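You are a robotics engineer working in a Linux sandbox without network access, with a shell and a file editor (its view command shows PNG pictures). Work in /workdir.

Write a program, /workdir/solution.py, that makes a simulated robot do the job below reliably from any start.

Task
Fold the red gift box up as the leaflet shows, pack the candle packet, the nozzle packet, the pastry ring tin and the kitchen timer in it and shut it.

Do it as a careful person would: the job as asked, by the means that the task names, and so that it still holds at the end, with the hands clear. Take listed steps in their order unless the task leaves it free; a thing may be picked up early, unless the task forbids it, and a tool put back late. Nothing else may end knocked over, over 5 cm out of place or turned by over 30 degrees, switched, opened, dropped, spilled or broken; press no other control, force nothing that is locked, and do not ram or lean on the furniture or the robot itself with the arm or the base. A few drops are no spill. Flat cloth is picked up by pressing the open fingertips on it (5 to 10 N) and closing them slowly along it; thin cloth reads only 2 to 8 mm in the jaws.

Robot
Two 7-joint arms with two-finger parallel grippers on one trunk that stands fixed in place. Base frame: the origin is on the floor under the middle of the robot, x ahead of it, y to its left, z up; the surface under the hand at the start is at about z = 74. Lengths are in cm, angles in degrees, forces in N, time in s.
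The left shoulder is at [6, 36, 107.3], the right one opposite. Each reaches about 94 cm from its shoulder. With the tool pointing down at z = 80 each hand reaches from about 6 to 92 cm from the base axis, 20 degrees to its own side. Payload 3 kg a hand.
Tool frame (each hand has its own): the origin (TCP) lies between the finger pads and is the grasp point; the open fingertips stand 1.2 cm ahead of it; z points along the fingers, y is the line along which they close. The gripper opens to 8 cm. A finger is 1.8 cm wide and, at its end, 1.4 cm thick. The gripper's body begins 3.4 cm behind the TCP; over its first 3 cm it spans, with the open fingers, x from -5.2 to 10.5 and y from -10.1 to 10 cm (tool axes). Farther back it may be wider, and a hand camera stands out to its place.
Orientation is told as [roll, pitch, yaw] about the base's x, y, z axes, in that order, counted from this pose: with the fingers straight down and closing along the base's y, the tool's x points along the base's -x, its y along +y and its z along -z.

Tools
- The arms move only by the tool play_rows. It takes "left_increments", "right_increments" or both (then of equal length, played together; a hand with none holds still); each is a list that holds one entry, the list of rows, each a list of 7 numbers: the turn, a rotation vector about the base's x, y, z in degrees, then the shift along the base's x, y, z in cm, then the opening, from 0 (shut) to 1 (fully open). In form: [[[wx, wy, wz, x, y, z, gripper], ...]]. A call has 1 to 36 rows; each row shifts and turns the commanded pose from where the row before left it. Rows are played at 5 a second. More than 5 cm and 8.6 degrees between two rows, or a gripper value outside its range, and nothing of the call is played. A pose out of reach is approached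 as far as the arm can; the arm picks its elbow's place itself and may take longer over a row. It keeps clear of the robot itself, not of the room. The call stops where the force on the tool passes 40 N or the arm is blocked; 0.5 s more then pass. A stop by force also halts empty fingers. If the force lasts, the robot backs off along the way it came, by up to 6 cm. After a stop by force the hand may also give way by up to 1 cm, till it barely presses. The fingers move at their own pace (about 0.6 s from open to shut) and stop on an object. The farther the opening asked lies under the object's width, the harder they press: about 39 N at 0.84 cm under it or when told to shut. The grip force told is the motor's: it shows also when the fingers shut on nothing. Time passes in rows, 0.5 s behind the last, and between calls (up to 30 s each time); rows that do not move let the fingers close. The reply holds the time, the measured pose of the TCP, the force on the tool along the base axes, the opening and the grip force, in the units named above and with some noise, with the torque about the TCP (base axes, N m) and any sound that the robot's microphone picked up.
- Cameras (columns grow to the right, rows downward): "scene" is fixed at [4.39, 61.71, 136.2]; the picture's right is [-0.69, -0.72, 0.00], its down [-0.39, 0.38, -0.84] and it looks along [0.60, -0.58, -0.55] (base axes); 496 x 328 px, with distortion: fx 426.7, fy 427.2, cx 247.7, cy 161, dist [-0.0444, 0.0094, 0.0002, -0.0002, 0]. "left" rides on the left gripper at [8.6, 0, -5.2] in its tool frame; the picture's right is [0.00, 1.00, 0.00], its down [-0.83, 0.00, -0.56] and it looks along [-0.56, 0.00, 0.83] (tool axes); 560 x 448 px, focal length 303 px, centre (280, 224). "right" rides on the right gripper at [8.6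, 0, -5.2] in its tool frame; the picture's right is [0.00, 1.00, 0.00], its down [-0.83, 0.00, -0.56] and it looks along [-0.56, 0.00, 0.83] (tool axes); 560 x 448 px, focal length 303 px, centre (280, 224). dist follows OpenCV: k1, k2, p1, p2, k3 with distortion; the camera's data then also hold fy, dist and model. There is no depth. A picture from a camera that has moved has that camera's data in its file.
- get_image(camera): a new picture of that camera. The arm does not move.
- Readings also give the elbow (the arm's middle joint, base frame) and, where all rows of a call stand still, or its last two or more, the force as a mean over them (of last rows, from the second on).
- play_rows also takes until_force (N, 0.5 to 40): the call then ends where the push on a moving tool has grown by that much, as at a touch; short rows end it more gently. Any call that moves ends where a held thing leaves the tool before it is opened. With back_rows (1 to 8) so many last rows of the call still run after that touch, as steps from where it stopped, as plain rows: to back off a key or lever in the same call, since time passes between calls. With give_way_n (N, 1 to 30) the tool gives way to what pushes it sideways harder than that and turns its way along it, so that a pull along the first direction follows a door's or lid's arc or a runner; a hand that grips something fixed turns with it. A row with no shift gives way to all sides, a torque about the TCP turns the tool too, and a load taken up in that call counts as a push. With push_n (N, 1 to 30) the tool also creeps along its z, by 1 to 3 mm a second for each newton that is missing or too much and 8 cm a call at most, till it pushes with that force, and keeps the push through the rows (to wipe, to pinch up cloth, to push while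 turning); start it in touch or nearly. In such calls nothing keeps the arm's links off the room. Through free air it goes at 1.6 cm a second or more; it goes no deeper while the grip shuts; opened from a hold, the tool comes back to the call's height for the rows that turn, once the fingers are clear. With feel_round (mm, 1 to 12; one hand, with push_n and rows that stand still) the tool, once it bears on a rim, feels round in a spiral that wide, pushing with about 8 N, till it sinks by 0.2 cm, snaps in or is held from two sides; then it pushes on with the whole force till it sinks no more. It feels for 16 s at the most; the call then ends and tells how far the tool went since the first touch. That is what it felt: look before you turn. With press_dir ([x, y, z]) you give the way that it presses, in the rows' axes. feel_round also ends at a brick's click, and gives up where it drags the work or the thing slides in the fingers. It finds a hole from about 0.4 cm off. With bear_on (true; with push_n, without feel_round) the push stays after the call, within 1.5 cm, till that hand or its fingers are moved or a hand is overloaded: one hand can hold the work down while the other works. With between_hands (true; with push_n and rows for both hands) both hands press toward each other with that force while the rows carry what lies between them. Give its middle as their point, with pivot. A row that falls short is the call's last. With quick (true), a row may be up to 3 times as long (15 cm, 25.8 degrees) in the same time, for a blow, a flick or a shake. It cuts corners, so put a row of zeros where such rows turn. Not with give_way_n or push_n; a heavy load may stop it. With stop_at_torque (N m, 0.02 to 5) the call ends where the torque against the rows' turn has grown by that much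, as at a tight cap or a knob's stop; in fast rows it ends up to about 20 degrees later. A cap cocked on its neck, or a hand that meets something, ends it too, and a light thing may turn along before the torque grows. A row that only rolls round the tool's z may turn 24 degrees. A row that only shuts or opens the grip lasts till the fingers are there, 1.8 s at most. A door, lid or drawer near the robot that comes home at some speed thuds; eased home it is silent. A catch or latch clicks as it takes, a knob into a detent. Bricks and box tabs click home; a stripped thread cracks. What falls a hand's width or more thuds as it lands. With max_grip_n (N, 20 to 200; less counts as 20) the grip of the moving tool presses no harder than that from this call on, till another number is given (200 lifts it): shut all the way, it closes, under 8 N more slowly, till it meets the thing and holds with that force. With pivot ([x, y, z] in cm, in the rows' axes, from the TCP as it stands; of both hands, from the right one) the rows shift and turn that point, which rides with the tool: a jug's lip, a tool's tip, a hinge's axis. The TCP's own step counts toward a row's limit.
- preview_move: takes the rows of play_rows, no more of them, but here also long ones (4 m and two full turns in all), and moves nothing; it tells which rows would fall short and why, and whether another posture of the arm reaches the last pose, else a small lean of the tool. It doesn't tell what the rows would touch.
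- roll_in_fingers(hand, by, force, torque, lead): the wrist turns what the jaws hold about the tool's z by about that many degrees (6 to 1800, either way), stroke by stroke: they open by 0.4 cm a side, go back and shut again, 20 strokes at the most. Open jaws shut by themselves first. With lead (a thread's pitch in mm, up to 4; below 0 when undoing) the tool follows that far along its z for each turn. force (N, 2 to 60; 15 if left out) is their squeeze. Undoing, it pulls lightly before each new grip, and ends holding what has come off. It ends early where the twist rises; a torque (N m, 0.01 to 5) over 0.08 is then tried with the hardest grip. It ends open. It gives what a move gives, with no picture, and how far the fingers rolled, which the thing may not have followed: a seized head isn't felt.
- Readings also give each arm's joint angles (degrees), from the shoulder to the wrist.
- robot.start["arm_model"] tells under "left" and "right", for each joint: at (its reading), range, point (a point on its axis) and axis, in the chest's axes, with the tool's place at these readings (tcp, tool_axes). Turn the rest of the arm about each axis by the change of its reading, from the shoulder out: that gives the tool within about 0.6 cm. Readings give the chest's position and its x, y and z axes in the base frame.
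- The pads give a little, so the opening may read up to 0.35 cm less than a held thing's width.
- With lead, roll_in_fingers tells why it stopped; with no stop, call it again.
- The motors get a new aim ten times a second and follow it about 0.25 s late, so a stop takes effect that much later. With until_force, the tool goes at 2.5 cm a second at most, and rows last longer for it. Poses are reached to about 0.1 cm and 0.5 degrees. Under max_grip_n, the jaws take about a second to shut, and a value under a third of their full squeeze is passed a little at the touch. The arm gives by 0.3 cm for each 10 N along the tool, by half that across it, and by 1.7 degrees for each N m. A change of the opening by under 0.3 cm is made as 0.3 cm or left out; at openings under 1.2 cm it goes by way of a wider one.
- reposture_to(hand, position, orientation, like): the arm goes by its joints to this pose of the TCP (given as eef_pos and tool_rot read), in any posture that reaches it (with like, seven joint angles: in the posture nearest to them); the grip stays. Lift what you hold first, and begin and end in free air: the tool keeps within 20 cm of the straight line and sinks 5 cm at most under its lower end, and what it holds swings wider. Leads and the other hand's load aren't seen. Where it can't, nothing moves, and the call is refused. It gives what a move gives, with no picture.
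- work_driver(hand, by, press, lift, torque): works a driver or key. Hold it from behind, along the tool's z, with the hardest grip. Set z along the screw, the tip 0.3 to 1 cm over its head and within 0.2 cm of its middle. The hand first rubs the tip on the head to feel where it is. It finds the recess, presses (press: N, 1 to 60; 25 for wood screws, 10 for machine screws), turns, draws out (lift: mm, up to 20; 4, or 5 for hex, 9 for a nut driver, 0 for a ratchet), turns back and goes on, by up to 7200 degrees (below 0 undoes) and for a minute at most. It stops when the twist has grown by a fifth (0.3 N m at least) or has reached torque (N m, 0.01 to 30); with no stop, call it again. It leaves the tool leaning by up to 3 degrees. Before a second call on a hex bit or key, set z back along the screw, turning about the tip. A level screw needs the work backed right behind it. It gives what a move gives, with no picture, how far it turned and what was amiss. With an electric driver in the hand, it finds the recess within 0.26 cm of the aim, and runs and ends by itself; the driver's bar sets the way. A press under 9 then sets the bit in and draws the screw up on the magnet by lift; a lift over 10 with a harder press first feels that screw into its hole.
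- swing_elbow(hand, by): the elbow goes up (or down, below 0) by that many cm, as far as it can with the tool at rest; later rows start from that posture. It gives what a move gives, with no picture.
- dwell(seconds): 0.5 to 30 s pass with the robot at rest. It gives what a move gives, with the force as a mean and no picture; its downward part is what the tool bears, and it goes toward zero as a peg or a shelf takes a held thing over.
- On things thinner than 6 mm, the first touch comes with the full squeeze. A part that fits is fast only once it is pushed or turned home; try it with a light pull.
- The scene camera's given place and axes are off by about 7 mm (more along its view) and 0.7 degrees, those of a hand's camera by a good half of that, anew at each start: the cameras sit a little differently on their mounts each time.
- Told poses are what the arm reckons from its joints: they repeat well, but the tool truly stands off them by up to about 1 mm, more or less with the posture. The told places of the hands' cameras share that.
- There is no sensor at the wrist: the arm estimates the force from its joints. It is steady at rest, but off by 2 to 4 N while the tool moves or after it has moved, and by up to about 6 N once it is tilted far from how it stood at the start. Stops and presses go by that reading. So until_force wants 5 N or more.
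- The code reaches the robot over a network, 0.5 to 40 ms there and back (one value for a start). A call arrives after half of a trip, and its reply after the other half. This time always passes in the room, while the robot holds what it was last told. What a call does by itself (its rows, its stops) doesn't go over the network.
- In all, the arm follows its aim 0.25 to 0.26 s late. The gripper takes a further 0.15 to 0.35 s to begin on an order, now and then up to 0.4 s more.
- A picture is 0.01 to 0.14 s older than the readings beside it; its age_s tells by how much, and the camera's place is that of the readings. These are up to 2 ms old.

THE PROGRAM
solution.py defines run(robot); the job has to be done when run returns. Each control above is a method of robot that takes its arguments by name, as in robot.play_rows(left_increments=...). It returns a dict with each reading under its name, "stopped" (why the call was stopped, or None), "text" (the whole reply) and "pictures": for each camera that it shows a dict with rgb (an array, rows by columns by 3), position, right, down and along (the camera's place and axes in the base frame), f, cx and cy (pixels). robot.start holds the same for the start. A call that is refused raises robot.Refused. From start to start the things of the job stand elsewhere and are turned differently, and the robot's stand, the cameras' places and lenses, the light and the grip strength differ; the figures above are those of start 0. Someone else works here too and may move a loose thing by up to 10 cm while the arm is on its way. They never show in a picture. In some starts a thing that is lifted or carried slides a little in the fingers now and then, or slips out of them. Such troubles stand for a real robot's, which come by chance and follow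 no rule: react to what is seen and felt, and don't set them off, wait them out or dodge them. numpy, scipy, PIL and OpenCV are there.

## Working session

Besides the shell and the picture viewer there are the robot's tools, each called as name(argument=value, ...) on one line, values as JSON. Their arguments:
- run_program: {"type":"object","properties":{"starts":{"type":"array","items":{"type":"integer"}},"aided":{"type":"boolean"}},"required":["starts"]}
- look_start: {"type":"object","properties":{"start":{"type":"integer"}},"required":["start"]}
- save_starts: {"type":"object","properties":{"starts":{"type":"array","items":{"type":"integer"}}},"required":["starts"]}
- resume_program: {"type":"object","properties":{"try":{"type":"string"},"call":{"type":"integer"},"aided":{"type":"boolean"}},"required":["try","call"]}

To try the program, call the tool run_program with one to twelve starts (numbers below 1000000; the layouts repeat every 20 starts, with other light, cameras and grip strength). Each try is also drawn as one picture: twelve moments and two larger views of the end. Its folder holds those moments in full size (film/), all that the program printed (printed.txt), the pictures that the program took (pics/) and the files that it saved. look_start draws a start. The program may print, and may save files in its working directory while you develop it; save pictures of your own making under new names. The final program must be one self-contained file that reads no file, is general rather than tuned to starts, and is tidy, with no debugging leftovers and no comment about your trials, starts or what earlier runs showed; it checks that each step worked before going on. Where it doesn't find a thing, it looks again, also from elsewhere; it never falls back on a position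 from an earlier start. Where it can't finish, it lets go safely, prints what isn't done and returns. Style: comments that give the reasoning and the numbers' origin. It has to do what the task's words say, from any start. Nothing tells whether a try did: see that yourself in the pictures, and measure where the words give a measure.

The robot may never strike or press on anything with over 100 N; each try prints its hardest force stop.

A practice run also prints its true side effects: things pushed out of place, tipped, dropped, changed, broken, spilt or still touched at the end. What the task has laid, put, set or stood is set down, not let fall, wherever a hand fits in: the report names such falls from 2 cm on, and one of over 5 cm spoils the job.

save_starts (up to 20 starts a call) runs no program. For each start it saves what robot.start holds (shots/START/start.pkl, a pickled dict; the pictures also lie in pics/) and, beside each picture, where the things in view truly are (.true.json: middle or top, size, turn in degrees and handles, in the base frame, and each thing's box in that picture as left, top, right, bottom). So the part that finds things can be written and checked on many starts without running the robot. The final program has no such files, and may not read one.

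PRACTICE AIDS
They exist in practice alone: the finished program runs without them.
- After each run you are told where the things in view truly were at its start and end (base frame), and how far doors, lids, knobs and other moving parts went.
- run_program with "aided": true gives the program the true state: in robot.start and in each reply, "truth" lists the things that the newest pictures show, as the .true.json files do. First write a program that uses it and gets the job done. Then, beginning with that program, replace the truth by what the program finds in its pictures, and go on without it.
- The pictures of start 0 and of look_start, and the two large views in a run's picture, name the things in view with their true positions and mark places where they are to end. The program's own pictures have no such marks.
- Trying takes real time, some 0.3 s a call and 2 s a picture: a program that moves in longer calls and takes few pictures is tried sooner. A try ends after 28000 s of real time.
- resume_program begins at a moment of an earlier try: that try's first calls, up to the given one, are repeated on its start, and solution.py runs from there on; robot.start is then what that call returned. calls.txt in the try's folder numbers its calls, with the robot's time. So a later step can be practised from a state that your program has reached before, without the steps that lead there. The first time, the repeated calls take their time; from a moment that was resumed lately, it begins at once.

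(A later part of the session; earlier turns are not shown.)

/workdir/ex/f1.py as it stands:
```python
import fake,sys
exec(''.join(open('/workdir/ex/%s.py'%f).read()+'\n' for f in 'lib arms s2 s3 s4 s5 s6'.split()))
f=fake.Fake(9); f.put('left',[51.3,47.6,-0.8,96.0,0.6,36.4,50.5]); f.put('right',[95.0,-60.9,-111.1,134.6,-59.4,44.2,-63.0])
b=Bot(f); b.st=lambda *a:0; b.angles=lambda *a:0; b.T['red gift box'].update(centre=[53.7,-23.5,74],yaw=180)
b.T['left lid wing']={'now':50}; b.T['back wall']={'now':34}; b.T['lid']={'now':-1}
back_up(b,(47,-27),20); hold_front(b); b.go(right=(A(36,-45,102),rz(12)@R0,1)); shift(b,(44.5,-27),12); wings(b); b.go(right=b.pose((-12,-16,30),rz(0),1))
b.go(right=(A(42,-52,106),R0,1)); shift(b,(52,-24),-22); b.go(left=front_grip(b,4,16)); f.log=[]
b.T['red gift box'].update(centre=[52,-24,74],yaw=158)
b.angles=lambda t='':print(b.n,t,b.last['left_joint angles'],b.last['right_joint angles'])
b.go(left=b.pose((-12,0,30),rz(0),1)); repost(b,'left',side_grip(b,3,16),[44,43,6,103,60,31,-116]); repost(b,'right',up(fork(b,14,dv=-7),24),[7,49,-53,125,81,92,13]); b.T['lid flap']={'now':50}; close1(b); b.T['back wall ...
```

```bash
cd /workdir && cat ex/s2.py ex/s3.py ex/click.py
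```

```text
SG={'left':1,'right':-1}; OTHER={'left':'right','right':'left'}; ACROSS={'left':RL,'right':RR}
def lean(h,a): return rx(-a*SG[h])@ACROSS[h]
def press(b,h,p,N=24,g=1,a=22):
    b.frame(); hold(b,h,p,lean(h,a),g,N); b.frame()
def prep(b):
    b.frame()
    b.go(left=b.pose((-14,12,32),rz(0),1),right=b.pose((-14,-14,32),rz(0),1)); b.look('left'); b.look('right')
    b.go(left=(A(50,0,92),RL@R0,1),right=(A(50,-30,92),RR@R0,1))
    b.last=b.r.swing_elbow(hand='right',by=-12); b.n+=1; b.sync('right')
def lift_side(b,h,s,top=56,bite=.7,hu=0,hg=1):
    b.frame(); v=6*SG[h]; name='right side' if s<0 else 'left side'; y=s*SG[h]
    press(b,OTHER[h],(hu,-2.5*SG[h]),g=hg)
    off=(0,-1.4*y,1.2); P=lambda r,z:b.pose((s*(7.65+r),v,z),ry(-1*s)@lean(h,0),0,off)
    def pr(): V and print('   %s%s=%s'%(np.round(b.tip(h,off)[[0,2]],2),np.round(b.F(h)[[0,2]],1),b.T[name]['now']),np.round(b.L(b.T['red gift box']['centre'])[0],1),b.F(OTHER[h]))
    b.go(**{h:[P(2,8),P(2,1.2)]},step=3); b.sync(h)
    b.go(**{h:P(2,-.3)},step=.3,until_force=5); z=b.tip(h,off)[2]-.3-.12
    b.go(**{h:[P(2,1),P(5.4,1),P(5.4,z+.4)]},step=1.5); b.sync(h)
    b.play({h:b.via(h,[P(5.3,z),P(4.9-bite,z)],step=.25)}); pr()
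    b.play({h:[P(4.9*cs(a)[0]-bite,z+4.9*cs(a)[1]) for a in (2,4,7,10,13,16,19,22,24)]}); pr()
    dwell(b,2); pr()
    b.go(**{h:[P(4.5,1),P(5.6,.8),P(5.6,3)]},step=.5); b.angles('A')
    off=(0,4*y,1.2); P=lambda r,z:b.pose((s*(7.65+r),v,z),ry(2.6*s)@lean(h,0),1,off)
    b.go(**{h:[P(5.5,3),P(5.5,3),P(5.5,3),P(5.5,.2)]},step=2); b.sync(h)
    b.play({h:b.via(h,[P(5.3,.2),P(4.4,.2)],step=.25)}); pr()
    b.play({h:[P(4.9*cs(a)[0]-np.interp(a,[25,55],[.5,.3]),.2+4.9*(cs(a)[1]-.12)) for a in (9,12,15,18,22,26,*range(30,top+1,5))]}); pr()
    dwell(b,2)
    b.go(**{h:[P(3.9,2.9),P(5.5,2.6),P(5.5,8)]},step=1); b.angles('rest')
def side2(b,h,s,over,a0=30):
    off=(0,4*s*SG[h],1.2); b.frame(); v=-5*SG[h]; R=lean(h,0)
    P=lambda r,z:b.pose((s*(7.65+r),v,z),R,1,off)
    def at(a):
        c,n=cs(a)
        if a<=85: return P(4.9*c+.15*n,.15+4.9*n-.9)
        return P(4.0*c+.15*n,.15+4.0*n-.15*c)
    z0=4.9*cs(a0)[1]-.75
    b.go(**{h:[P(5.6,8),P(5.6,z0)]},step=3); b.sync(h)
    b.play({h:b.via(h,[at(a0)],step=.5)+[at(a) for a in np.linspace(a0,90,12)]}); b.st(); b.angles('90')
    b.play({h:[at(a) for a in np.linspace(90,over,12)[1:]]}); dwell(b,5); b.st(); b.angles('over %d'%over)
    b.play({h:[at(a) for a in np.linspace(over,70,9)[1:]]+[P(2.8,6),P(2.8,8)]}); b.angles('rest')
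def near_side(b):
    yaw=yawof(b.B)-90; h='left' if yaw<5 else 'right'; o=OTHER[h]
    b.go(**{h:b.pose((-10,14*SG[h],12),lean(h,0),1),o:b.pose((0,6*SG[o],10),lean(o,22),1)})
    lift_side(b,h,-1)
    release(b,o,7); b.go(**{o:b.pose((0,15*SG[o],7),lean(o,22),1)}); press(b,o,(0,15*SG[o]))
    side2(b,h,-1,154); release(b,o,9)
def carry(b,h,s,c,yaw=0):
    b.frame(); R=ACROSS[h]
    b.go(**{h:[b.pose((s*7.8,0,8),R,.5),b.pose((s*7.8,0,2.6),R,.5)]},step=3); b.sync(h)
    b.play({h:[b.pose((s*7.65,0,2.6),R,0)]},max_grip_n=20); b.angles('pinched')
    b.c=A(c[0],c[1],74); b.B=rz(yaw)
    b.go(**{h:b.pose((s*7.65,0,2.65),R,0)},step=1.5,turn=3); b.angles('carried')
    b.play({h:[b.pose((s*7.65,0,2.65),R,.4)]}); b.go(**{h:b.pose((s*7.65,0,9),R,.4)}); b.angles('let go')
def far_side(b):
    b.frame(); b.go(left=b.pose((3,5,9),lean('left',22),.75),right=b.pose((8,-8,9),RR,1))
    lift_side(b,'right',1,hu=2.9,hg=.75)
    release(b,'left',9); b.go(left=b.pose((0,16.5,9),lean('left',22),1)); press(b,'left',(0,16.5))
    assert b.T['left side']['now']>15; side2(b,'right',1,158)
def ear(b,h,s,f,over,z=3.5,r=3.9):
    R=ACROSS[h]; Q=R@R0; ex,ey=Q[:2,0],Q[:2,1]; b.frame()
    def P(a,zz=z,gap=0):
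        c,n=cs(a); d=A(-s*n,f*c); nrm=A(s*c,f*n)
        corner=.93*np.tanh(4*nrm@ex)*ex+1.7*np.tanh(4*nrm@ey)*ey
        reach=.93*abs(nrm@ex)+1.7*abs(nrm@ey)
        p=A(s*7.65,f*7.82)+(r+.5*corner@d)*d+(.15+reach+gap)*nrm
        return b.pose((p[0],p[1],zz),R,0)
    b.go(**{h:[P(-8,8,1.2),P(-8,z,1.2)]},step=3); b.sync(h)
    b.play({h:[P(a) for a in np.linspace(-5,over,20)]}); dwell(b,5); b.angles('ear over %d'%over)
    b.play({h:[P(a) for a in np.linspace(over,72,8)[1:]]+[P(72,5.5),P(72,8)]}); b.angles('ear rest')
def ears(b):
    ear(b,'right',1,-1,145); ear(b,'right',-1,-1,152)
    b.go(right=b.pose((0,-17,8),lean('right',22),1)); release(b,'left',8); press(b,'right',(0,-17))
    b.go(left=b.pose((0,16.3,8),RL,0))
    ear(b,'left',1,1,145); ear(b,'left',-1,1,152)
V=True
def palm(b,h,v,a=20,N=22):
    b.frame(); R=lean(h,a); vv=v-2.7*SG[h]
    b.go(**{h:[b.pose((0,vv,8),R,0),b.pose((0,vv,2.4),R,0)]},step=3); b.sync(h)
    b.go(**{h:b.pose((0,vv,.3),R,0)},step=.3,until_force=6); b.sync(h)
    b.play({h:[b.cmd[h]]*6},push_n=N,bear_on=True,press_dir=[0,0,-1]); b.st('palm'); b.angles(); b.frame()
def front_lift(b):
    h='left'; off=(0,-1.4,1.2); P=lambda v,z,t=-1,u=0:b.pose((u,v,z),rx(-t),0,off)
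    b.go(left=[P(15,9),P(15,1.2)],step=3); b.sync(h)
    b.go(left=P(15,-.3),step=.3,until_force=5); z=b.tip(h,off)[2]-.3-.12
    b.go(left=[P(15,1),P(19,1),P(19,z+.4)],step=1.5); b.sync(h)
    b.play({h:b.via(h,[P(18.9,z),P(17.85,z)],step=.25)+[P(8.15+r*cs(a)[0],z+r*cs(a)[1]) for a in (1,2,4,6,8,11,14,17,20,22) for r in [np.interp(a,[0,20],[9.7,9.6])]]})
    dwell(b,3); b.st(); b.angles('A')
    b.go(left=[P(18,1.8),P(18.6,.8),P(19.3,.6),P(19.3,3)],step=.6); b.angles('rest')
    off=(0,4,1.2); P=lambda v,z,t=2.6,u=0:b.pose((u,v,z),rx(-t),1,off)
    b.go(left=[P(19.3,3),P(19.3,3),P(19.3,3),P(19.3,.2)],step=2); b.sync(h)
    b.play({h:b.via(h,[P(18.8,.2),P(18.0,.2)],step=.25)}); b.st('bite'); b.angles()
    for aa in ((7,10,13,16,20,24,28),range(32,66,4)):
        b.play({h:[P(8.15+r*cs(a)[0],r*cs(a)[1]-.6,np.interp(a,[25,60],[2.6,20])) for a in aa for r in [np.interp(a,[4,20,40,70],[9.85,9.6,9.4,9.3])]]}); b.st(); b.angles()
    dwell(b,2)
    b.go(left=[P(14,7,20),P(17,4.5,10),P(18.5,4.5),P(18.5,9)],step=1); b.angles('rest')
def front_roll(b,u=-5):
    h='left'; off=(0,-1.4,1.2); P=lambda v,z,t=20:b.pose((u,v,z),rx(-t),0,off)
    b.go(left=[P(18.5,9),P(18.5,9),P(18.5,3.6)],step=2); b.sync(h)
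    arc=lambda f:(7.9-4*cs(f)[1]+.15*cs(f)[0],5.2+4*cs(f)[0]+.15*cs(f)[1])
    for aa in (range(24,65,4),range(68,106,4)):
        b.play({h:b.via(h,[P(8.15+r*cs(a)[0],.15+r*cs(a)[1]) for a in aa for r in [np.interp(a,[24,100],[9.0,8.6])]],step=.8)}); b.st(); b.angles('up')
    b.play({h:[P(*arc(f)) for f in range(40,71,6)]}); b.st(); b.angles('70')
def front_close(b,u=-5,r0=4.7):
    h='left'
    def C(f,r):
        wt=np.interp(f,[70,90,120,150],[45,57,66,69]); c,n=cs(f)
        return 8.15-.67*cs(wt)[1]-r*n+.15*c,5.07+.67*cs(wt)[0]+r*c+.15*n
    P=lambda v,z,t=0:b.pose((u,v,z),rx(-t),0)
    def pr(t): b.st(); b.angles(t+' grip %g'%b.last['left_gripper_force'])
    b.play({h:[P(*(A(*C(70,r))-A(0,.15)),20) for r in np.linspace(2.7,r0,6)]}); pr('slid')
    p,R,g=b.cmd['right']; b.go(right=[(p+b.B@A(0,-1,2),R,g),(p+b.B@A(0,-3.2,4.6),R,g),(p+b.B@A(0,-12,6),R,g)],step=2.6); b.sync('right')
    b.play({h:[P(*(A(*C(f,r0))-A(0,.2)),t) for f,t in zip(np.linspace(70,86,6),np.linspace(20,0,6))]}); pr('86')
    J=lambda vi,z,w:b.pose((u,vi+w/2,z),np.eye(3),w/8)
    def lead(rows): return [(p,R,rows[min(i+1,len(rows)-1)][2]) for i,(p,R,g) in enumerate(rows)]
    v0,z0=C(86,r0); z0-=.2
    b.play({h:lead([J(v0,z0,(8.8-v0)*k) for k in np.linspace(0,1,16)])},max_grip_n=200); pr('open')
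    w=8.8-v0
    b.play({h:[J(v0,z,w) for z in np.linspace(z0,4.2,6)]}); pr('down'); z=4.2
    while b.last['left_gripper_force']<4 and w>3.5:
        w-=.3; b.play({h:[J(v0+(8.8-v0-w)/2,z,w)]*2}); pr('w %.1f'%w)
    w=b.last['left_grip_width']; z=b.tip(h)[2]; vo=b.tip(h)[1]+w/2
    r1=np.hypot(w-.8,5.35-z); f1=90+np.degrees(np.arctan2(5.35-z,w-.8)); print('r,f',r1,f1)
    for ff in np.array_split(np.arange(f1+3,181,3),6):
        rows=[]
        for f in ff:
            vi,z=C(f,r1-np.interp(f,[f1,160],[0.1,.5])); z-=np.interp(f,[90,150],[.2,0]); rows.append(J(vo-(8.25-vi),z,8.25-vi))
        b.play({h:lead(rows)}); pr('f %d'%f)
    p,R,g=b.cmd[h]; b.play({h:[(p,R,0)]*4}); pr('pinch')
    b.go(left=(p+A(0,0,.3),R,0)); pr('up')
    b.go(left=(p-A(0,0,1.2),R,0),step=.25,until_force=12); pr('down'); b.sync(h); p,R,g=b.cmd[h]
    b.play({h:[(p,R,.5)]*4}); b.angles('opened'); b.go(left=(p+A(0,0,8),R,.5)); b.angles('done')
def run(robot):
    b=Bot(robot); b.frame(); h='left'
    def pr(t): b.st(); b.angles(t+' grip %g'%b.last['left_gripper_force'])
    u=b.tip(h)[0]
    J=lambda z,w,t=0,vo=8.3:b.pose((u,vo-w/2,z),rx(-t),w/8)
    b.go(left=J(1.45,3.5,-5,8.5),step=.3,max_grip_n=200); pr('low')
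    b.play({h:[(*J(1.4,w,-5,8.5)[:2],max(0,w-.9)/8) for w in np.linspace(3.5,1.2,10)]+[(*J(1.4,1.2,-5,8.5)[:2],0)]*3}); pr('closing')
    b.sync(h); v=b.tip(h)[1]
    b.go(left=J(1.0,1.7,0,v+.6)); b.play({h:[b.cmd[h]]*2}); pr('loose'); b.sync(h); p,R,g=b.cmd[h]
    o=b.go(left=(p-A(0,0,1.4),R,g),step=.25,until_force=22); pr('down'); print(o['text']); b.sync(h); p,R,g=b.cmd[h]
    b.play({h:[(p+A(0,0,.5),R,.5)]*4}); b.angles('opened'); b.go(left=(p+A(0,0,8),R,.5)); b.angles('done')
    b.go(left=b.pose((-9,-2,14),rz(0),1)); b.look('left')
```

```bash
cd /workdir && cat ex/s4.py ex/s5.py
```

```text
def unit(v): return v/np.linalg.norm(v)
def lidframe(g,t):
    """hinge point, direction and inner normal of the lid (box frame)"""
    c,s=cs(g+t); return A(0,-8.15-4.93*cs(g)[0],.15+4.93*cs(g)[1]),A(0,-c,s),A(0,s,c)
U=A(1,0,0)
def tooled(b,p,z,x,w,T=None):
    x=unit(x-(x@z)*z); Q=np.c_[x,np.cross(z,x),z]
    if T is not None: p,Q=T[0]@p+T[1],T[0]@Q
    return (b.W(p),b.B@Q,w/8)
def on_wing(b,s,g,t,al,w,a=6.8,dep=2.9,tau=35,back=0,cam=1,T=None):
    H,e,n=lidframe(g,t); d=s*cs(al)[0]*U+cs(al)[1]*n; z=-(cs(tau)[0]*d+cs(tau)[1]*e)
    return tooled(b,H+s*7.18*U+a*e+dep*d-back*z,z,cam*e,w,T)
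def on_flap(b,g,t,al,w,u=-2,dep=2.8,tau=35,back=0,cam=1):
    H,e,n=lidframe(g,t); d=cs(al)[0]*e+cs(al)[1]*n; z=-(cs(tau)[0]*d-cs(tau)[1]*U)
    return tooled(b,H+15.28*e+u*U+dep*d-back*z,z,cam*U,w)
def repost(b,h,pose,like):
    b.last=b.r.reposture_to(hand=h,position=[float(x) for x in pose[0]],orientation=[float(x) for x in Rot.from_matrix(pose[1]@R0).as_euler('xyz',degrees=True)],like=like); b.n+=1; b.sync(h)
def rolled(phi,down=0):
    R=rx(phi); c=A(0,-8.15,.15); return R,c-R@c-A(0,0,down)
def on_front(b,w,T=None,z=3.7,tau=-20,back=0,u=0):
    d=A(cs(tau)[1],0,-cs(tau)[0]); return tooled(b,A(u,7.81,z)-back*d,d,-U,w,T)
def up(pose,z): return (A(*pose[0][:2],74+z),*pose[1:])
def back_up(b,c,yaw):
    def pr(t): b.st(); b.angles(t)
    b.frame(); h='right'
    b.go(left=(A(45,20,100),R0,1),right=up(b.cmd[h],22))
    repost(b,h,b.pose((-14,-10,32),rz(0),1),[0,30,15,110,-10,55,10]); print(b.last['text']); b.look('right'); b.go(right=up(on_front(b,4,back=6),20))
    b.go(right=[on_front(b,4,back=6),on_front(b,4)],step=3); b.sync(h)
    b.play({h:[on_front(b,0)]*3},max_grip_n=200); pr('pinched')
    b.go(right=[on_front(b,0,rolled(p,.15)) for p in np.linspace(0,50,11)]); pr('50')
    b.go(right=[on_front(b,0,rolled(p,.15)) for p in np.linspace(50,91,12)]); dwell(b,4); pr('91')
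    b.go(right=[on_front(b,0,rolled(p,.1)) for p in np.linspace(91,0,20)]); pr('back')
    b.c=A(*c,74); b.B=rz(yaw); b.go(right=on_front(b,0,z=3.75),step=1.5,turn=4); pr('carried')
    b.play({h:[on_front(b,4)]*4}); b.go(right=on_front(b,4,back=7)); pr('let go')
def twist(b,P,over,name):
    b.go(right=P(0,4,0),step=2); b.sync('right'); b.st(); b.angles('at '+name)
    b.play({'right':[P(0,0,0)]*4}); b.st(); b.angles('pinched')
    b.go(right=[P(al,0,al/over) for al in np.linspace(0,over,22)]); dwell(b,4); b.st(); b.angles(name+' over')
    b.go(right=[P(al,0,k) for al,k in zip(np.linspace(over,50,10),np.linspace(1,0,10))]); b.play({'right':[P(50,4,0)]*4}); b.go(right=P(50,4,0,back=6),step=2); b.st(); b.angles(name+' rest')
def wings(b,over=102,which='nfp'):
    for name,P in (('near',lambda al,w,k,**kw:on_wing(b,-1,g,t,al,w,cam=-1,tau=65,a=11.8,dep=2.7,**kw)),
                   ('far',lambda al,w,k,**kw:on_wing(b,1,g,t,al,w,cam=1,tau=62,a=11.9,dep=2.7,**kw)),
                   ('plap',lambda al,w,k,**kw:on_flap(b,g,t,al,w,u=0,tau=0,cam=-1,**kw))):
        if name[0] not in which: continue
        g,t=b.T['back wall']['now'],b.T['lid']['now']
        q=P(0,4,0,back=6); b.go(right=[up(b.cmd['right'],26),up(q,24),q]); twist(b,P,over,name)
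def front_grip(b,w,z=3.7): return tooled(b,A(0,7.81,z),A(0,0,-1),-U,w)
def hold_front(b):
    b.go(right=b.pose((0,-22,30),rz(0),.5)); b.go(left=[up(front_grip(b,4),22),front_grip(b,4,9),front_grip(b,4)],step=3); b.sync('left'); b.play({'left':[front_grip(b,0)]*3})
def shift(b,c,yaw):
    b.c=A(*c,74); b.B=rz(yaw); b.go(left=front_grip(b,0,3.75),step=1.5,turn=4)
def gt(S):
    """back wall and lid crease angles when their sum is S"""
    g=np.interp(S,[33,60,90,120,135,150,180],[33,48,64,79,85,88,89]); return g,S-g
def wing_push(b,s,S,u,a=11.5,n=2.5,lam=32,w=0,fwd=0,spin=0):
    H,e,nn=lidframe(*gt(S)); z=-(cs(lam)[1]*s*U+A(0,0,cs(lam)[0])); x=s*U*cs(lam)[0]-A(0,0,cs(lam)[1])
    z,x=rx(spin)@z,rx(spin)@x
    return tooled(b,H+a*e+n*nn+s*u*U+A(0,fwd,0)+.9*x-1.2*z,z,x,w)
GOODS=(('kitchen timer',5.5,(-3.6,1.2),3.5),('nozzle packet',4.4,(3.3,1.7),4.1),('candle packet',4.2,(-3.1,-3.35),None),('pastry ring tin',5.3,(3.7,-2.8),None))
def pack(b,first=0):
    h='left'; b.go(left=[up(b.cmd[h],20),(A(42,18,100),R0,1)]); b.look(h); b.frame()
    for name,w,(u,v),push in GOODS[first:]:
        t=b.T[name]; yaw=(t['yaw']+90)%180-90 if 'packet' in name else 0; g=min(1,(w+2)/8)
        P=lambda z,g:(A(*t['centre'][:2],74+z+1.2),rz(yaw)@R0,g)
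        b.go(left=[P(12,g),P(4,g)]); b.sync(h); b.go(left=P(1.25,g),step=1.5); b.play({h:[P(1.25,0)]*3},max_grip_n=20); dwell(b,.5); b.st(name); f0=b.F(h)
        Q=lambda z,g,v=v:b.pose((u,v,z),np.eye(3),g)
        b.go(left=[P(7.5,0),Q(7.5,0),Q(4,0)]); dwell(b,.5); b.st('carried'); b.sync(h)
        b.go(left=Q(1.0,0),step=.4,until_force=5); b.st('down'); b.sync(h); p,R,_=b.cmd[h]; g=(b.last['left_grip_width']+.6)/8
        b.play({h:[(p,R,g)]*4}); b.go(left=(p+A(0,0,6),R,g),step=2)
        if push:
            v0=v-w/2-2; b.go(left=[Q(7,0,v0),Q(7,0,v0)]); b.go(left=[Q(1.2,0,v0),Q(1.2,0,push-w/2-1.4),Q(1.2,0,push-w/2-1.8),Q(7,0,push-w/2-1.8)],step=1)
        b.go(left=up(b.cmd[h],14)); print(name,b.L(b.T[name]['centre']),b.T[name]['yaw'],b.T[name]['tilt']); b.angles()
def behind(b,S,a=13,tau=52,dv=0,dz=0):
    H,e,n=lidframe(*gt(S)) if S>33 else lidframe(S,0)
    z=A(0,cs(tau)[1],-cs(tau)[0]); x=A(0,cs(tau)[0],cs(tau)[1])
    return tooled(b,H+a*e-.15*n-.9*np.interp(S,[100,130],[1,0])*x-1.2*z+A(0,dv,dz),z,x,0)
def raise_lid(b,top=118):
    def pr(t): b.st(); b.angles(t)
    b.frame()
    b.go(left=[front_grip(b,3,16),front_grip(b,3,9),front_grip(b,3,4)],step=3); b.sync('left'); b.play({'left':[front_grip(b,0,4)]*3})
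    b.go(right=[up(behind(b,14,dv=-7),24),behind(b,14,dv=-7),behind(b,14)]); pr('under')
    b.go(right=[behind(b,x) for x in np.linspace(14,80,12)]); pr('80')
    b.go(right=[behind(b,x) for x in np.linspace(80,top,10)]); dwell(b,4); pr('top')
    b.go(right=[behind(b,x) for x in np.linspace(top,50,14)]); pr('rest')
    b.play({'left':[front_grip(b,3,4)]*4}); b.go(left=front_grip(b,3,12),right=[behind(b,50,dv=-5),up(behind(b,50,dv=-5),30)]); pr('let go')
def lid_at(g,t,S):
    """the angles as the lid goes on from (g,t) to the sum S"""
    k=np.clip((125-S)/(125-g-t),0,1); a,c=gt(S); a0,c0=gt(g+t); return a+k*(g-a0),c+k*(t-c0)
def wing_pose(b,s,g,t,u,a=11.6,n=3.1,lam=32,dz=0,dv=0):
    H,e,nn=lidframe(g,t); z=-(cs(lam)[1]*s*U+A(0,0,cs(lam)[0])); x=s*U*cs(lam)[0]-A(0,0,cs(lam)[1])
    return tooled(b,H+a*e+n*nn+s*u*U+A(0,dv,dz)+.9*x-1.2*z,z,x,0)
def wings_in(b,u=7.0):
    def pr(t): b.st(); b.angles(t)
    b.frame(); g,t=b.T['back wall']['now'],b.T['lid']['now']
    def both(L,**kw): b.go(left=[wing_pose(b,-1,*a,**k) for a,k in L],right=[wing_pose(b,1,*a,**k) for a,k in L],**kw)
    l,r=wing_pose(b,-1,g,t,12),wing_pose(b,1,g,t,12)
    repost(b,'right',up(wing_pose(b,1,g,t,16),30),[-46,28,43,113,-8,76,-155]); b.look('right'); g,t=b.T['back wall']['now'],b.T['lid']['now']; pr('seen'); b.go(right=[wing_pose(b,1,g,t,15),wing_pose(b,1,g,t,12)]); b.go(left=[b.pose((-17,6,20),rz(0),0),wing_pose(b,-1,g,t,16),wing_pose(b,-1,g,t,12)]); b.sync('left'); b.sync('right'); pr('beside')
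    both([((g,t,u),dict(n=3.3))],step=.4); pr('squeezed')
    for SS in (np.linspace(g+t,100,9),np.linspace(100,128,8),np.linspace(128,146,7),np.linspace(146,164,7)):
        both([((*lid_at(g,t,S),u),dict(n=np.interp(S,[90,160],[3.3,2.8]),dz=-np.interp(S,[g+t,g+t+8,125,160],[0,.4,.4,0]))) for S in SS[1:]]); pr('S %d'%SS[-1])
    dwell(b,3); both([((*gt(164),10),dict(n=2.8)),((*gt(164),12),dict(n=2.8,dz=4))],step=.7); pr('released'); dwell(b,3); pr('later')
```

```bash
cd /workdir && cat ex/s6.py ex/s7.py ex/r2.py ex/f2.py
```

```text
def lid_model(S): return (min(S,90.),max(0,S-90.)) if S<60 else (lambda g:(g,S-g))(np.interp(S,[60,75,100,114],[59,71,86,90]))
UP=A(0,0,1); VV=A(0,1,0)
def fork(b,S,ui=3.0,a=12.8,dv=0,tau=52,psi=0):
    """open right hand: the front corner of the inner fingertip's pad edge lies on the lid at (ui,a)"""
    H,e,n=lidframe(*lid_model(S))
    z0=A(0,cs(tau)[1],-cs(tau)[0]); x=A(0,cs(tau)[0],cs(tau)[1]); y=cs(psi)[0]*U+cs(psi)[1]*z0; z=cs(psi)[0]*z0-cs(psi)[1]*U
    return tooled(b,H+a*e-.15*n+ui*U-.9*x+A(0,dv,0)+4*y-1.2*z,z,x,8)
S0=124
def straddle(b,S,uo,phi=52,d=1.3,psi=35,lift=0):
    H,e,n=lidframe(*lid_model(S)); T=rx((S0-S)*.6+8); x=T@VV; z0=T@-UP; y=cs(psi)[0]*U+cs(psi)[1]*z0; z=cs(psi)[0]*z0-cs(psi)[1]*U
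    f=cs(phi)[0]*e+cs(phi)[1]*n; o=cs(phi)[1]*e-cs(phi)[0]*n
    p=H+15.28*e+(d-.9)*f+.15*o+(uo-8*cs(psi)[0])*U+lift*UP
    return tooled(b,p+4*y-1.2*z,z,x,8)
def near_tip(b,S,u,a=11.5,n=2.9,lam=35,tau=20,dz=0):
    H,e,nn=lidframe(*lid_model(S)); z0=A(0,-cs(tau)[1],-cs(tau)[0]); x=A(0,cs(tau)[0],-cs(tau)[1])
    y=cs(lam)[0]*U-cs(lam)[1]*z0; z=cs(lam)[0]*z0+cs(lam)[1]*U
    return tooled(b,H+a*e+n*nn-u*U-.9*x-1.4*y-1.2*z+A(0,0,dz),z,x,0)
def side_grip(b,w,back=0,tau=35):
    z=A(0,-cs(tau)[1],-cs(tau)[0]); return tooled(b,A(-7.65,3.5,3.2)-(1.2+back)*z,z,VV,w)
def backing(b,beta,tau=28,dv=0,dz=0):
    y=A(0,*cs(tau)); z=A(0,cs(tau)[1],-cs(tau)[0]); zf=5.23+(8*y[1]-.2)*np.tan(np.radians(beta))
    return tooled(b,A(0,-8.35+dv,zf-8*y[2]+dz)+4*y-1.2*z,z,-U,8)
def flap_tip(b,v,z,tau=35):
    zz=A(0,-cs(tau)[1],-cs(tau)[0]); x=A(0,cs(tau)[0],-cs(tau)[1]); return tooled(b,A(0,v,z)+.9*x-1.2*zz,zz,x,0)
def close1(b):
    def pr(t): b.st(); b.angles(t)
    b.frame(); phi=b.T['lid flap']['now']
    b.go(left=[side_grip(b,3,14),side_grip(b,3,5),side_grip(b,3)],step=3); b.sync('left'); b.play({'left':[side_grip(b,0)]*3})
    b.go(right=[up(fork(b,14,dv=-7),24),fork(b,14,dv=-7),fork(b,14)])
    b.go(right=[fork(b,x) for x in np.linspace(14,S0,26)]); pr('top')
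    b.go(right=[fork(b,S0,4.2,13.5,tau=25,psi=15),fork(b,S0,3.9,15.3,tau=0,psi=29),straddle(b,S0,10.8,phi)],step=.7,turn=5); dwell(b,3); pr('on flap')
    b.play({'left':[side_grip(b,3)]*4}); b.go(left=side_grip(b,3,4)); pr('let go')
    p,R,g=b.cmd['left']; b.go(left=[(p-4*b.B@U,R,g),near_tip(b,S0,14,n=5,dz=-2),near_tip(b,S0,10.8,a=12.2)]); b.sync('left'); pr('beside')
    b.go(left=near_tip(b,S0,8.6,a=12.2),right=straddle(b,S0,8.6,phi),step=.3); pr('half')
    b.go(left=near_tip(b,S0,7.1,a=12.2),right=straddle(b,S0,7.1,phi),step=.3); pr('squeezed')
    for SS in (np.linspace(S0,138,8),np.linspace(138,148,8)):
        b.go(left=[near_tip(b,S,7.1,a=12.2) for S in SS],right=[straddle(b,S,7.1,phi) for S in SS]); pr('S %d'%SS[-1])
    b.go(left=near_tip(b,148,9.5,a=12.2),right=straddle(b,148,9.5,phi),step=.4); pr('wings free')
    b.go(left=near_tip(b,148,14,dz=3),right=straddle(b,148,9.5,phi,lift=5),step=.7); pr('lifted'); dwell(b,4); pr('later')
def close2(b):
    def pr(t): b.st(); b.angles(t)
    b.frame(); be=180-b.T['back wall']['now']-b.T['lid']['now']
    b.go(left=[flap_tip(b,14,14),flap_tip(b,12,7)],right=[backing(b,be,dv=-2,dz=6),backing(b,be,dv=-1.5,dz=1)]); b.sync('right')
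    b.go(right=[backing(b,be,dv=-1),backing(b,19,dv=-.3),backing(b,18)],step=.4); pr('18')
    b.go(left=[flap_tip(b,10.5,7.6),flap_tip(b,8.5,6.9),flap_tip(b,6.8,6.7)],step=.4); pr('flap in')
    b.go(right=backing(b,12),left=flap_tip(b,6.95,6.45),step=.15); pr('12')
    b.go(left=[flap_tip(b,9,6.8),flap_tip(b,12,12)],step=1); pr('left off')
    b.go(right=backing(b,-3),step=.2,until_force=25); pr('down'); print(b.last['text'][:200]); dwell(b,4); b.sync('right')
    p,R,g=b.cmd['right']; b.go(right=(p+b.B@A(0,-2,5),R,g),step=1); pr('free'); dwell(b,10); pr('later')
def near_tip(b,S,u,a=11.5,n=2.9,lam=30,tau=-25,dz=0):
    H,e,nn=lidframe(*lid_model(S)); z0=A(0,-cs(tau)[1],-cs(tau)[0]); y=A(0,cs(tau)[0],-cs(tau)[1])
    x=-cs(lam)[0]*U+cs(lam)[1]*z0; z=cs(lam)[0]*z0+cs(lam)[1]*U
    return tooled(b,H+a*e+n*nn-u*U+.9*x-1.4*y-1.2*z+A(0,0,dz),z,x,0)
def straddle(b,S,uo,phi=52,d=.8,a=11.6,n=2.9,lift=0):
    H,e,nn=lidframe(*lid_model(S)); f=cs(phi)[0]*e+cs(phi)[1]*nn; o=cs(phi)[1]*e-cs(phi)[0]*nn
    z0=rx((S0-S)*.6+5)@-UP; Pi=H+15.28*e+d*f+.15*o; sh=0*U
    for _ in range(3):
        D=H+a*e+n*nn-sh-Pi; D[0]=0; D[0]=np.sqrt(64-D@D); y=D/8; z=unit(z0-(z0@y)*y); x=np.cross(y,z); x*=np.sign(x[1]); sh=.9*x
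    p=Pi+(uo-D[0]+abs(sh[0]))*U+lift*UP
    return tooled(b,p+4*y-1.2*z,z,x,8)
def straddle(b,S,uo,phi=52,lift=0):
    H,e,n=lidframe(*lid_model(S)); T=rx((S0-S)*.5); psi=29; x=T@VV; z0=T@-UP; y=cs(psi)[0]*U+cs(psi)[1]*z0; z=cs(psi)[0]*z0-cs(psi)[1]*U
    p=H+15.28*e-.15*z0+(uo-8*cs(psi)[0])*U+lift*UP
    return tooled(b,p+4*y-1.2*z,z,x,8)
def root(b,g,dz=0,lam=30):
    c,s=cs(g); return b.pose((0,-8.15-6.9*c+.6*s,.15+6.9*s+.6*c+dz),lean('left',lam),1)
def crease(b,h,s,hinge,L,v,a0,over,back=86):
    R=lean(h,0); r0=L-.8
    P=lambda r,z,k=1:b.pose((s*(hinge+r),v,z),R,1,(0,4*s*SG[h]*k,1.2))
    def at(a):
        c,n=cs(a); return P(L*c+.15*n,.15+L*n-.9) if a<=85 else P(r0*c+.15*n,.15+r0*n-.15*c)
    z0=L*cs(a0)[1]-.75
    b.go(**{h:[P(L+.7,8),P(L+.7,z0)]},step=3); b.sync(h)
    b.play({h:b.via(h,[at(a0)],step=.5)+[at(a) for a in np.linspace(a0,90,8)]+[at(a) for a in np.linspace(90,over,14)[1:]]}); dwell(b,5); b.st(); b.angles('over %d'%over)
    b.play({h:[at(a) for a in np.linspace(over,80,9)[1:]]}); b.go(**{h:P(3,r0)},step=1); b.angles('rest')
    x=L*cs(back)[0]-.15; b.go(**{h:P(x-2,r0,-1)},step=2); b.go(**{h:[P(x,L-.6,-1),P(x,L-.6,-1),P(x-2,L-.6,-1),P(x-2,8,-1)]},step=.7); b.angles('set')
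def stand_wings(b):
    def pr(t): b.st(); b.angles(t)
    b.play({'left':[front_grip(b,4)]*4}); b.go(left=front_grip(b,4,12)); b.frame()
    b.go(left=[up(root(b,55),14),root(b,55)]); b.sync('left')
    b.go(left=[root(b,g) for g in np.linspace(55,3,14)]); pr('low'); b.go(left=root(b,0,-.8),step=.3,until_force=8); b.sync('left')
    b.play({'left':[b.cmd['left']]*6},push_n=24,bear_on=True,press_dir=[0,0,-1]); pr('held')
    b.go(right=b.pose((0,-26,14),RR,1))
    crease(b,'right',1,7.18,4.02,-23.6,45,165); crease(b,'right',-1,7.18,4.02,-23.6,45,165)
    b.go(right=b.pose((0,-30,24),RR,1)); p,R,g=b.cmd['left']; b.go(left=(p+A(0,0,2),R,g),step=2.5); b.sync('left'); b.go(left=[root(b,55),up(root(b,55),16)],step=1); pr('released')
    b.go(left=[b.pose((0,2,16),RL,0),b.pose((0,2,2),RL,0),b.pose((0,2,12),RL,0)],step=2); pr('flat')
def run(robot):
    b=Bot(robot); b.frame(); b.cmd['left']=(*b.cmd['left'][:2],0); shift(b,(44.5,-22),14); b.look('right'); stand_wings(b); b.look('right')
exec(open('/workdir/ex/f1.py').read().split("b.go(right=(A(42,-52")[0].replace('s6','s6 s7'))
f.log=[]; b.T['red gift box'].update(centre=[44.5,-22,74],yaw=194)
b.angles=lambda t='':print(b.n,t,b.last['left_joint angles'],b.last['right_joint angles'])
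shift(b,(44.5,-22),14); stand_wings(b); f.report(6,15)
```

```bash
cd /workdir && cat fake.py ex/kin.py ex/plan.py ex/t6.py tools.py
```

```text
"""kinematic stand-in for the robot: reach, joint limits and arm clearance of a program, without physics"""
import numpy as np, sys, tools
from scipy.spatial.transform import Rotation as Rot
R0=np.diag([-1.,1,-1])
exec(open('/workdir/ex/arms.py').read())
def rod(a,t):
    K=np.array([[0,-a[2],a[1]],[a[2],0,-a[0]],[-a[1],a[0],0]]); return np.eye(3)+np.sin(t)*K+(1-np.cos(t))*K@K
class Arm:
    def __init__(s,m):
        s.at=np.array(m['at']); s.q=s.at.copy(); s.P=np.array(m['point'])+[0,0,107.3]; s.a=np.array(m['axis']); s.a/=np.linalg.norm(s.a,axis=1)[:,None]
        s.t=np.array(m['tcp'])+[0,0,107.3]; s.R=Rot.from_matrix(np.array(m['tool_axes']).T).as_matrix(); s.rg=np.array(m['range'])
    def fk(s,q):
        R=np.eye(3); t=np.zeros(3); P=[];Ax=[]
        for i in range(7):
            P.append(R@s.P[i]+t); Ax.append(R@s.a[i]); Q=rod(s.a[i],np.radians(q[i]-s.at[i])); t=t+R@(s.P[i]-Q@s.P[i]); R=R@Q
        p=R@s.t+t; P=np.array(P); Ax=np.array(Ax)
        return p,R@s.R,np.vstack([np.cross(Ax,p-P).T/30,Ax.T]),P,Ax
    def ik(s,p,R,it=12):
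        for k in range(it):
            a,Q,J,_,_=s.fk(s.q); e=np.r_[(p-a)/30,Rot.from_matrix(R@Q.T).as_rotvec()]
            if np.linalg.norm(e)<3e-4: break
            e*=min(1,.08/np.linalg.norm(e)); free=np.ones(7)
            for _ in range(3):
                Jf=J*free; d=np.degrees(Jf.T@np.linalg.solve(Jf@Jf.T+1e-4*np.eye(6),e)); bad=(s.q+d<s.rg[:,0])|(s.q+d>s.rg[:,1])
                if not (bad&(free>0)).any(): break
                free[bad]=0
            s.q=np.clip(s.q+d,*s.rg.T)
        return np.linalg.norm(e[:3])*30+np.linalg.norm(e[3:])*20
    def elbow(s): return s.fk(s.q)[3][3]
    def swing(s,by,out):
        p,R,*_=s.fk(s.q); z=s.elbow()[2]+by
        for k in range(400):
            _,_,J,P,Ax=s.fk(s.q); n=np.linalg.svd(J)[2][-1]; v=np.cross(Ax[:3],P[3]-P[:3]).T@n[:3]
            if v[1]*out*by>0: n=-n
            s.q=s.q+n*1.0; s.ik(p,R)
            if (s.elbow()[2]-z)*np.sign(by)>0: break
class Fake:
    class Refused(Exception): pass
    def __init__(s,i,quiet=True):
        s.st=tools.start(i); s.arm={h:Arm(s.st['arm_model'][h]) for h in ('left','right')}; s.g={h:1. for h in s.arm}; s.t=0; s.n=0; s.worst=(99,); s.log=[]
        s.truth=list(tools.truth(i).values()); s.cmd={h:a.fk(a.q)[:2] for h,a in s.arm.items()}
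        s.start=dict(s.st,**s.reply()); s.start['pictures']=s.st['pictures']
    def reply(s,stop=None):
        o={'clock':round(s.t,1),'stopped':stop,'text':'','truth':s.truth if s.n==0 else None,'pictures':{'left':None,'right':None,'scene':None}}
        for h,a in s.arm.items():
            p,R,_,P,_=a.fk(a.q); o.update({h+'_eef_pos':list(p),h+'_tool_rot':list(Rot.from_matrix(R@R0).as_euler('xyz',degrees=True)),h+'_ft_force':[0,0,0],h+'_torque':[0,0,0],h+'_grip_width':8*s.g[h],h+'_gripper_force':0,h+'_joint angles':np.round(a.q,1).tolist(),h+'_elbow':np.round(P[3],1).tolist()})
        return o
    def play_rows(s,left_increments=None,right_increments=None,until_force=None,**kw):
        s.n+=1; rows={h:v[0] for h,v in (('left',left_increments),('right',right_increments)) if v}; stop=None; worst=(99,); err={h:0 for h in rows}; lim={h:99 for h in s.arm}
        for i in range(len(list(rows.values())[0])):
            for h,v in rows.items():
                r=np.array(v[i]); p,R=s.cmd[h]
                assert np.linalg.norm(r[3:6])<=5.001 and np.linalg.norm(r[:3])<=8.601 and 0<=r[6]<=1,(s.n,r)
                p,R=p+r[3:6],Rot.from_rotvec(r[:3],degrees=True).as_matrix()@R; s.g[h]=r[6]
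                if until_force and (p+R[:,2]*1.2)[2]<74.2: stop='force'
                s.cmd[h]=(p,R); err[h]=max(err[h],s.arm[h].ik(p,R))
            s.t+=.2; worst=min(worst,clearance(s.reply())); lim={h:min(lim[h],float(np.min(np.minimum(a.q-a.rg[:,0],a.rg[:,1]-a.q)))) for h,a in s.arm.items()}
            if stop: break
        s.t+=.5; s.log.append((s.n,worst,err,lim))
        return s.reply(stop)
    def swing_elbow(s,hand,by):
        s.n+=1; s.arm[hand].swing(by,1 if hand=='left' else -1); return s.reply()
    def reposture_to(s,hand,position,orientation,like):
        s.n+=1; a=s.arm[hand]; q0=a.q.copy(); a.q=np.array(like,float); p=np.array(position); R=Rot.from_euler('xyz',orientation,degrees=True).as_matrix()@R0
        e=a.ik(p,R,200); q1=a.q.copy(); worst=(99,)
        for k in np.linspace(0,1,12): a.q=q0+(q1-q0)*k; worst=min(worst,clearance(s.reply()))
        s.cmd[hand]=(p,R); s.t+=3; s.log.append((s.n,worst,{hand:e},{h:float(np.min(np.minimum(a.q-a.rg[:,0],a.rg[:,1]-a.q))) for h,a in s.arm.items()})); return s.reply()
    def put(s,hand,q): a=s.arm[hand]; a.q=np.array(q,float); s.cmd[hand]=a.fk(a.q)[:2]; s.start.update(s.reply())
    def dwell(s,seconds): s.n+=1; s.t+=seconds; return s.reply()
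    def get_image(s,camera): s.n+=1; return s.reply()
    def report(s,lim=3,jl=2):
        for n,w,e,m in s.log:
            if w[0]<lim or max(e.values())>.3 or min(m.values())<jl: print('  call',n,'clear',w,'short',{h[0]:round(v,1) for h,v in e.items()},'limit',{h[0]:round(v) for h,v in m.items()})
        print('calls',s.n,'time',round(s.t))
if __name__=='__main__':
    G={}; exec(open(sys.argv[1]).read(),G)
    for i in map(int,sys.argv[2:]):
        f=Fake(i); print('== start',i); G['run'](f); f.report()
class Arm:
    def __init__(s,m,chest):
        s.at=np.array(m['at']); s.lo,s.hi=np.array(m['range']).T
        s.P=np.array(m['point'])+chest; s.a=np.array(m['axis']); s.a/=np.linalg.norm(s.a,axis=1)[:,None]
        s.t=np.array(m['tcp'])+chest; s.R=Rot.from_matrix(np.array(m['tool_axes']).T).as_matrix()
        s.K=np.array([np.cross(np.eye(3),a) for a in s.a])
    def fk(s,q):
        n=len(q); R=np.tile(np.eye(3),(n,1,1)); t=np.zeros((n,3)); P=np.empty((n,7,3)); X=np.empty((n,7,3)); d=np.radians(q-s.at)
        for i in range(7):
            P[:,i]=R@s.P[i]+t; X[:,i]=R@s.a[i]
            R=R@(np.eye(3)+np.sin(d[:,i,None,None])*s.K[i]+(1-np.cos(d[:,i,None,None]))*(s.K[i]@s.K[i])); t=P[:,i]-R@s.P[i]
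        return R@s.t+t,R@s.R,P,X
    def ik(s,q,p,R,n=4):
        for k in range(n):
            a,Q,P,X=s.fk(q); e=np.c_[(p-a)/30,Rot.from_matrix(R@Q.transpose(0,2,1)).as_rotvec()]; err=np.linalg.norm(e,axis=1)
            if err.max()<1e-3: break
            J=np.concatenate([np.cross(X,a[:,None]-P)/30,X],2); e*=np.minimum(1,.4/(err+1e-9))[:,None]
            step=J@np.linalg.solve(J.transpose(0,2,1)@J+1e-3*np.eye(6),e[...,None])
            q=np.clip(q+np.degrees(step[...,0]),s.lo,s.hi)
        return q,err
    def margin(s,q): return np.minimum(q-s.lo,s.hi-q).min(1)
    def postures(s,pose,n=150):
        q,err=s.ik(np.random.default_rng(0).uniform(s.lo+20,s.hi-20,(n,7)),*pose[:2],40); return q[err<5e-3]
    def follow(s,q,poses):
        m=s.margin(q); Q=[]
        for p in poses:
            q,err=s.ik(q,*p[:2],5); m=np.minimum(m,np.where(err<.01,s.margin(q),-err*30)); Q.append(q)
        return np.array(Q),m
import tools,sys,fake
exec(''.join(open('/workdir/ex/%s.py'%f).read()+'\n' for f in 'lib arms kin s2 s3 s4'.split()))
st=tools.start(9); arm={h:Arm(st['arm_model'][h],A(0,0,107.3)) for h in ('left','right')}
class B(Bot):
    def __init__(s,c,yaw): s.c=A(*c,74); s.B=rz(yaw)
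def reading(qs):
    o={}
    for h,q in qs.items():
        p,R,P,_=arm[h].fk(q[None]); o.update({h+'_joint angles':q,h+'_eef_pos':p[0],h+'_tool_rot':Rot.from_matrix(R[0]@R0).as_euler('xyz',degrees=True)})
    return o
def best(h,poses,other=None,tag='',n=4):
    a=arm[h]; q=a.postures(poses[0],300)
    if not len(q): print(tag,'--'); return
    Q,m=a.follow(q,poses); el=np.array([a.fk(x)[2][:,3] for x in Q]); m=np.where((el[:,:,2].min(0)>92)&(Q[:,:,5].min(0)>0),m,-99); seen=[]
    for i in np.argsort(-m):
        if m[i]<3 or len(seen)>=n: break
        if any(abs(Q[0,i]-s).max()<25 for s in seen): continue
        seen.append(Q[0,i]); cl=min(clearance(reading({h:x,OTHER[h]:other}))[0] for x in Q[::2,i]) if other is not None else 0
        print(tag,'margin %.0f clear %.0f'%(m[i],cl),Q[0,i].round().astype(int).tolist(),'->',Q[-1,i].round().astype(int).tolist(),'elbow',el[0,i].round())
def near(h,pose,like): return arm[h].ik(A(*like)[None],*pose[:2],60)[0][0]
exec(open('/workdir/ex/plan.py').read()); exec(open('/workdir/ex/s5.py').read())
def cands(h,poses,k=7):
    a=arm[h]; q=a.postures(poses[0],120)
    if not len(q): return []
    Q,m=a.follow(q,poses); el=np.array([a.fk(x)[2][:,3] for x in Q]); m=np.where((el[:,:,2].min(0)>95)&(Q[:,:,5].min(0)>0),m,-99); out=[]
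    for i in np.argsort(-m):
        if m[i]<8 or len(out)>=k: break
        if any(np.linalg.norm(el[0,i]-o[2])<5 for o in out): continue
        out.append((m[i],Q[:,i],el[0,i]))
    return out
def pair(PL,PR):
    L,R=cands('left',PL),cands('right',PR); best=(-99,)
    for l in L:
        for r in R:
            cl=min(clearance(reading({'left':x,'right':y}))[0] for x,y in zip(l[1][::2],r[1][::2])); sc=min(l[0]/3,r[0]/3,cl)
            if sc>best[0]: best=(sc,'mL %.0f mR %.0f clear %.1f elbowL %s elbowR %s'%(l[0],r[0],cl,l[2].round(),r[2].round()),l[1][0].round(),r[1][0].round())
    return best if L and R else (0,'L %d R %d'%(len(L),len(R)))
if __name__=='__main__':
  for c in ((46,-27),(52,-27),(48,-15)):
    for yaw,sl in ((-30,-1),(-10,-1),(12,-1),(12,1),(30,1),(50,1),(70,1)):
        b=B(c,yaw); SS=np.linspace(70,165,9)
        print(c,yaw,sl,*pair([wing_push(b,sl,S,7.3) for S in SS],[wing_push(b,-sl,S,7.3) for S in SS])[1:2])
import json,pickle,numpy as np,cv2
def start(i): return pickle.load(open(f'/workdir/shots/{i}/start.pkl','rb'))
def truth(i):
    T={}
    for c in ['scene','right','left']:
        for t in json.load(open(f'/workdir/shots/{i}/pics/000_{c}.true.json'))['things']: T[t['name']]=t
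    return T
def proj(p,P):
    d=np.asarray(P,float)-p['position']
    z=d@np.asarray(p['along']); x=d@np.asarray(p['right'])/z; y=d@np.asarray(p['down'])/z
    if 'dist' in p and p['dist'] is not None:
        k1,k2,p1,p2,k3=p['dist']; r=x*x+y*y; g=1+k1*r+k2*r*r+k3*r**3
        x,y=x*g+2*p1*x*y+p2*(r+2*x*x),y*g+p1*(r+2*y*y)+2*p2*x*y
    return np.stack([p['cx']+p['f']*x,p['cy']+p.get('fy',p['f'])*y],-1)
def loadpic(path):
    p=json.load(open(path.replace('.png','.json')))
    p={k:(np.array(v) if isinstance(v,list) else v) for k,v in p.items()}
    p['rgb']=cv2.imread(path)[:,:,::-1].copy(); return p
```

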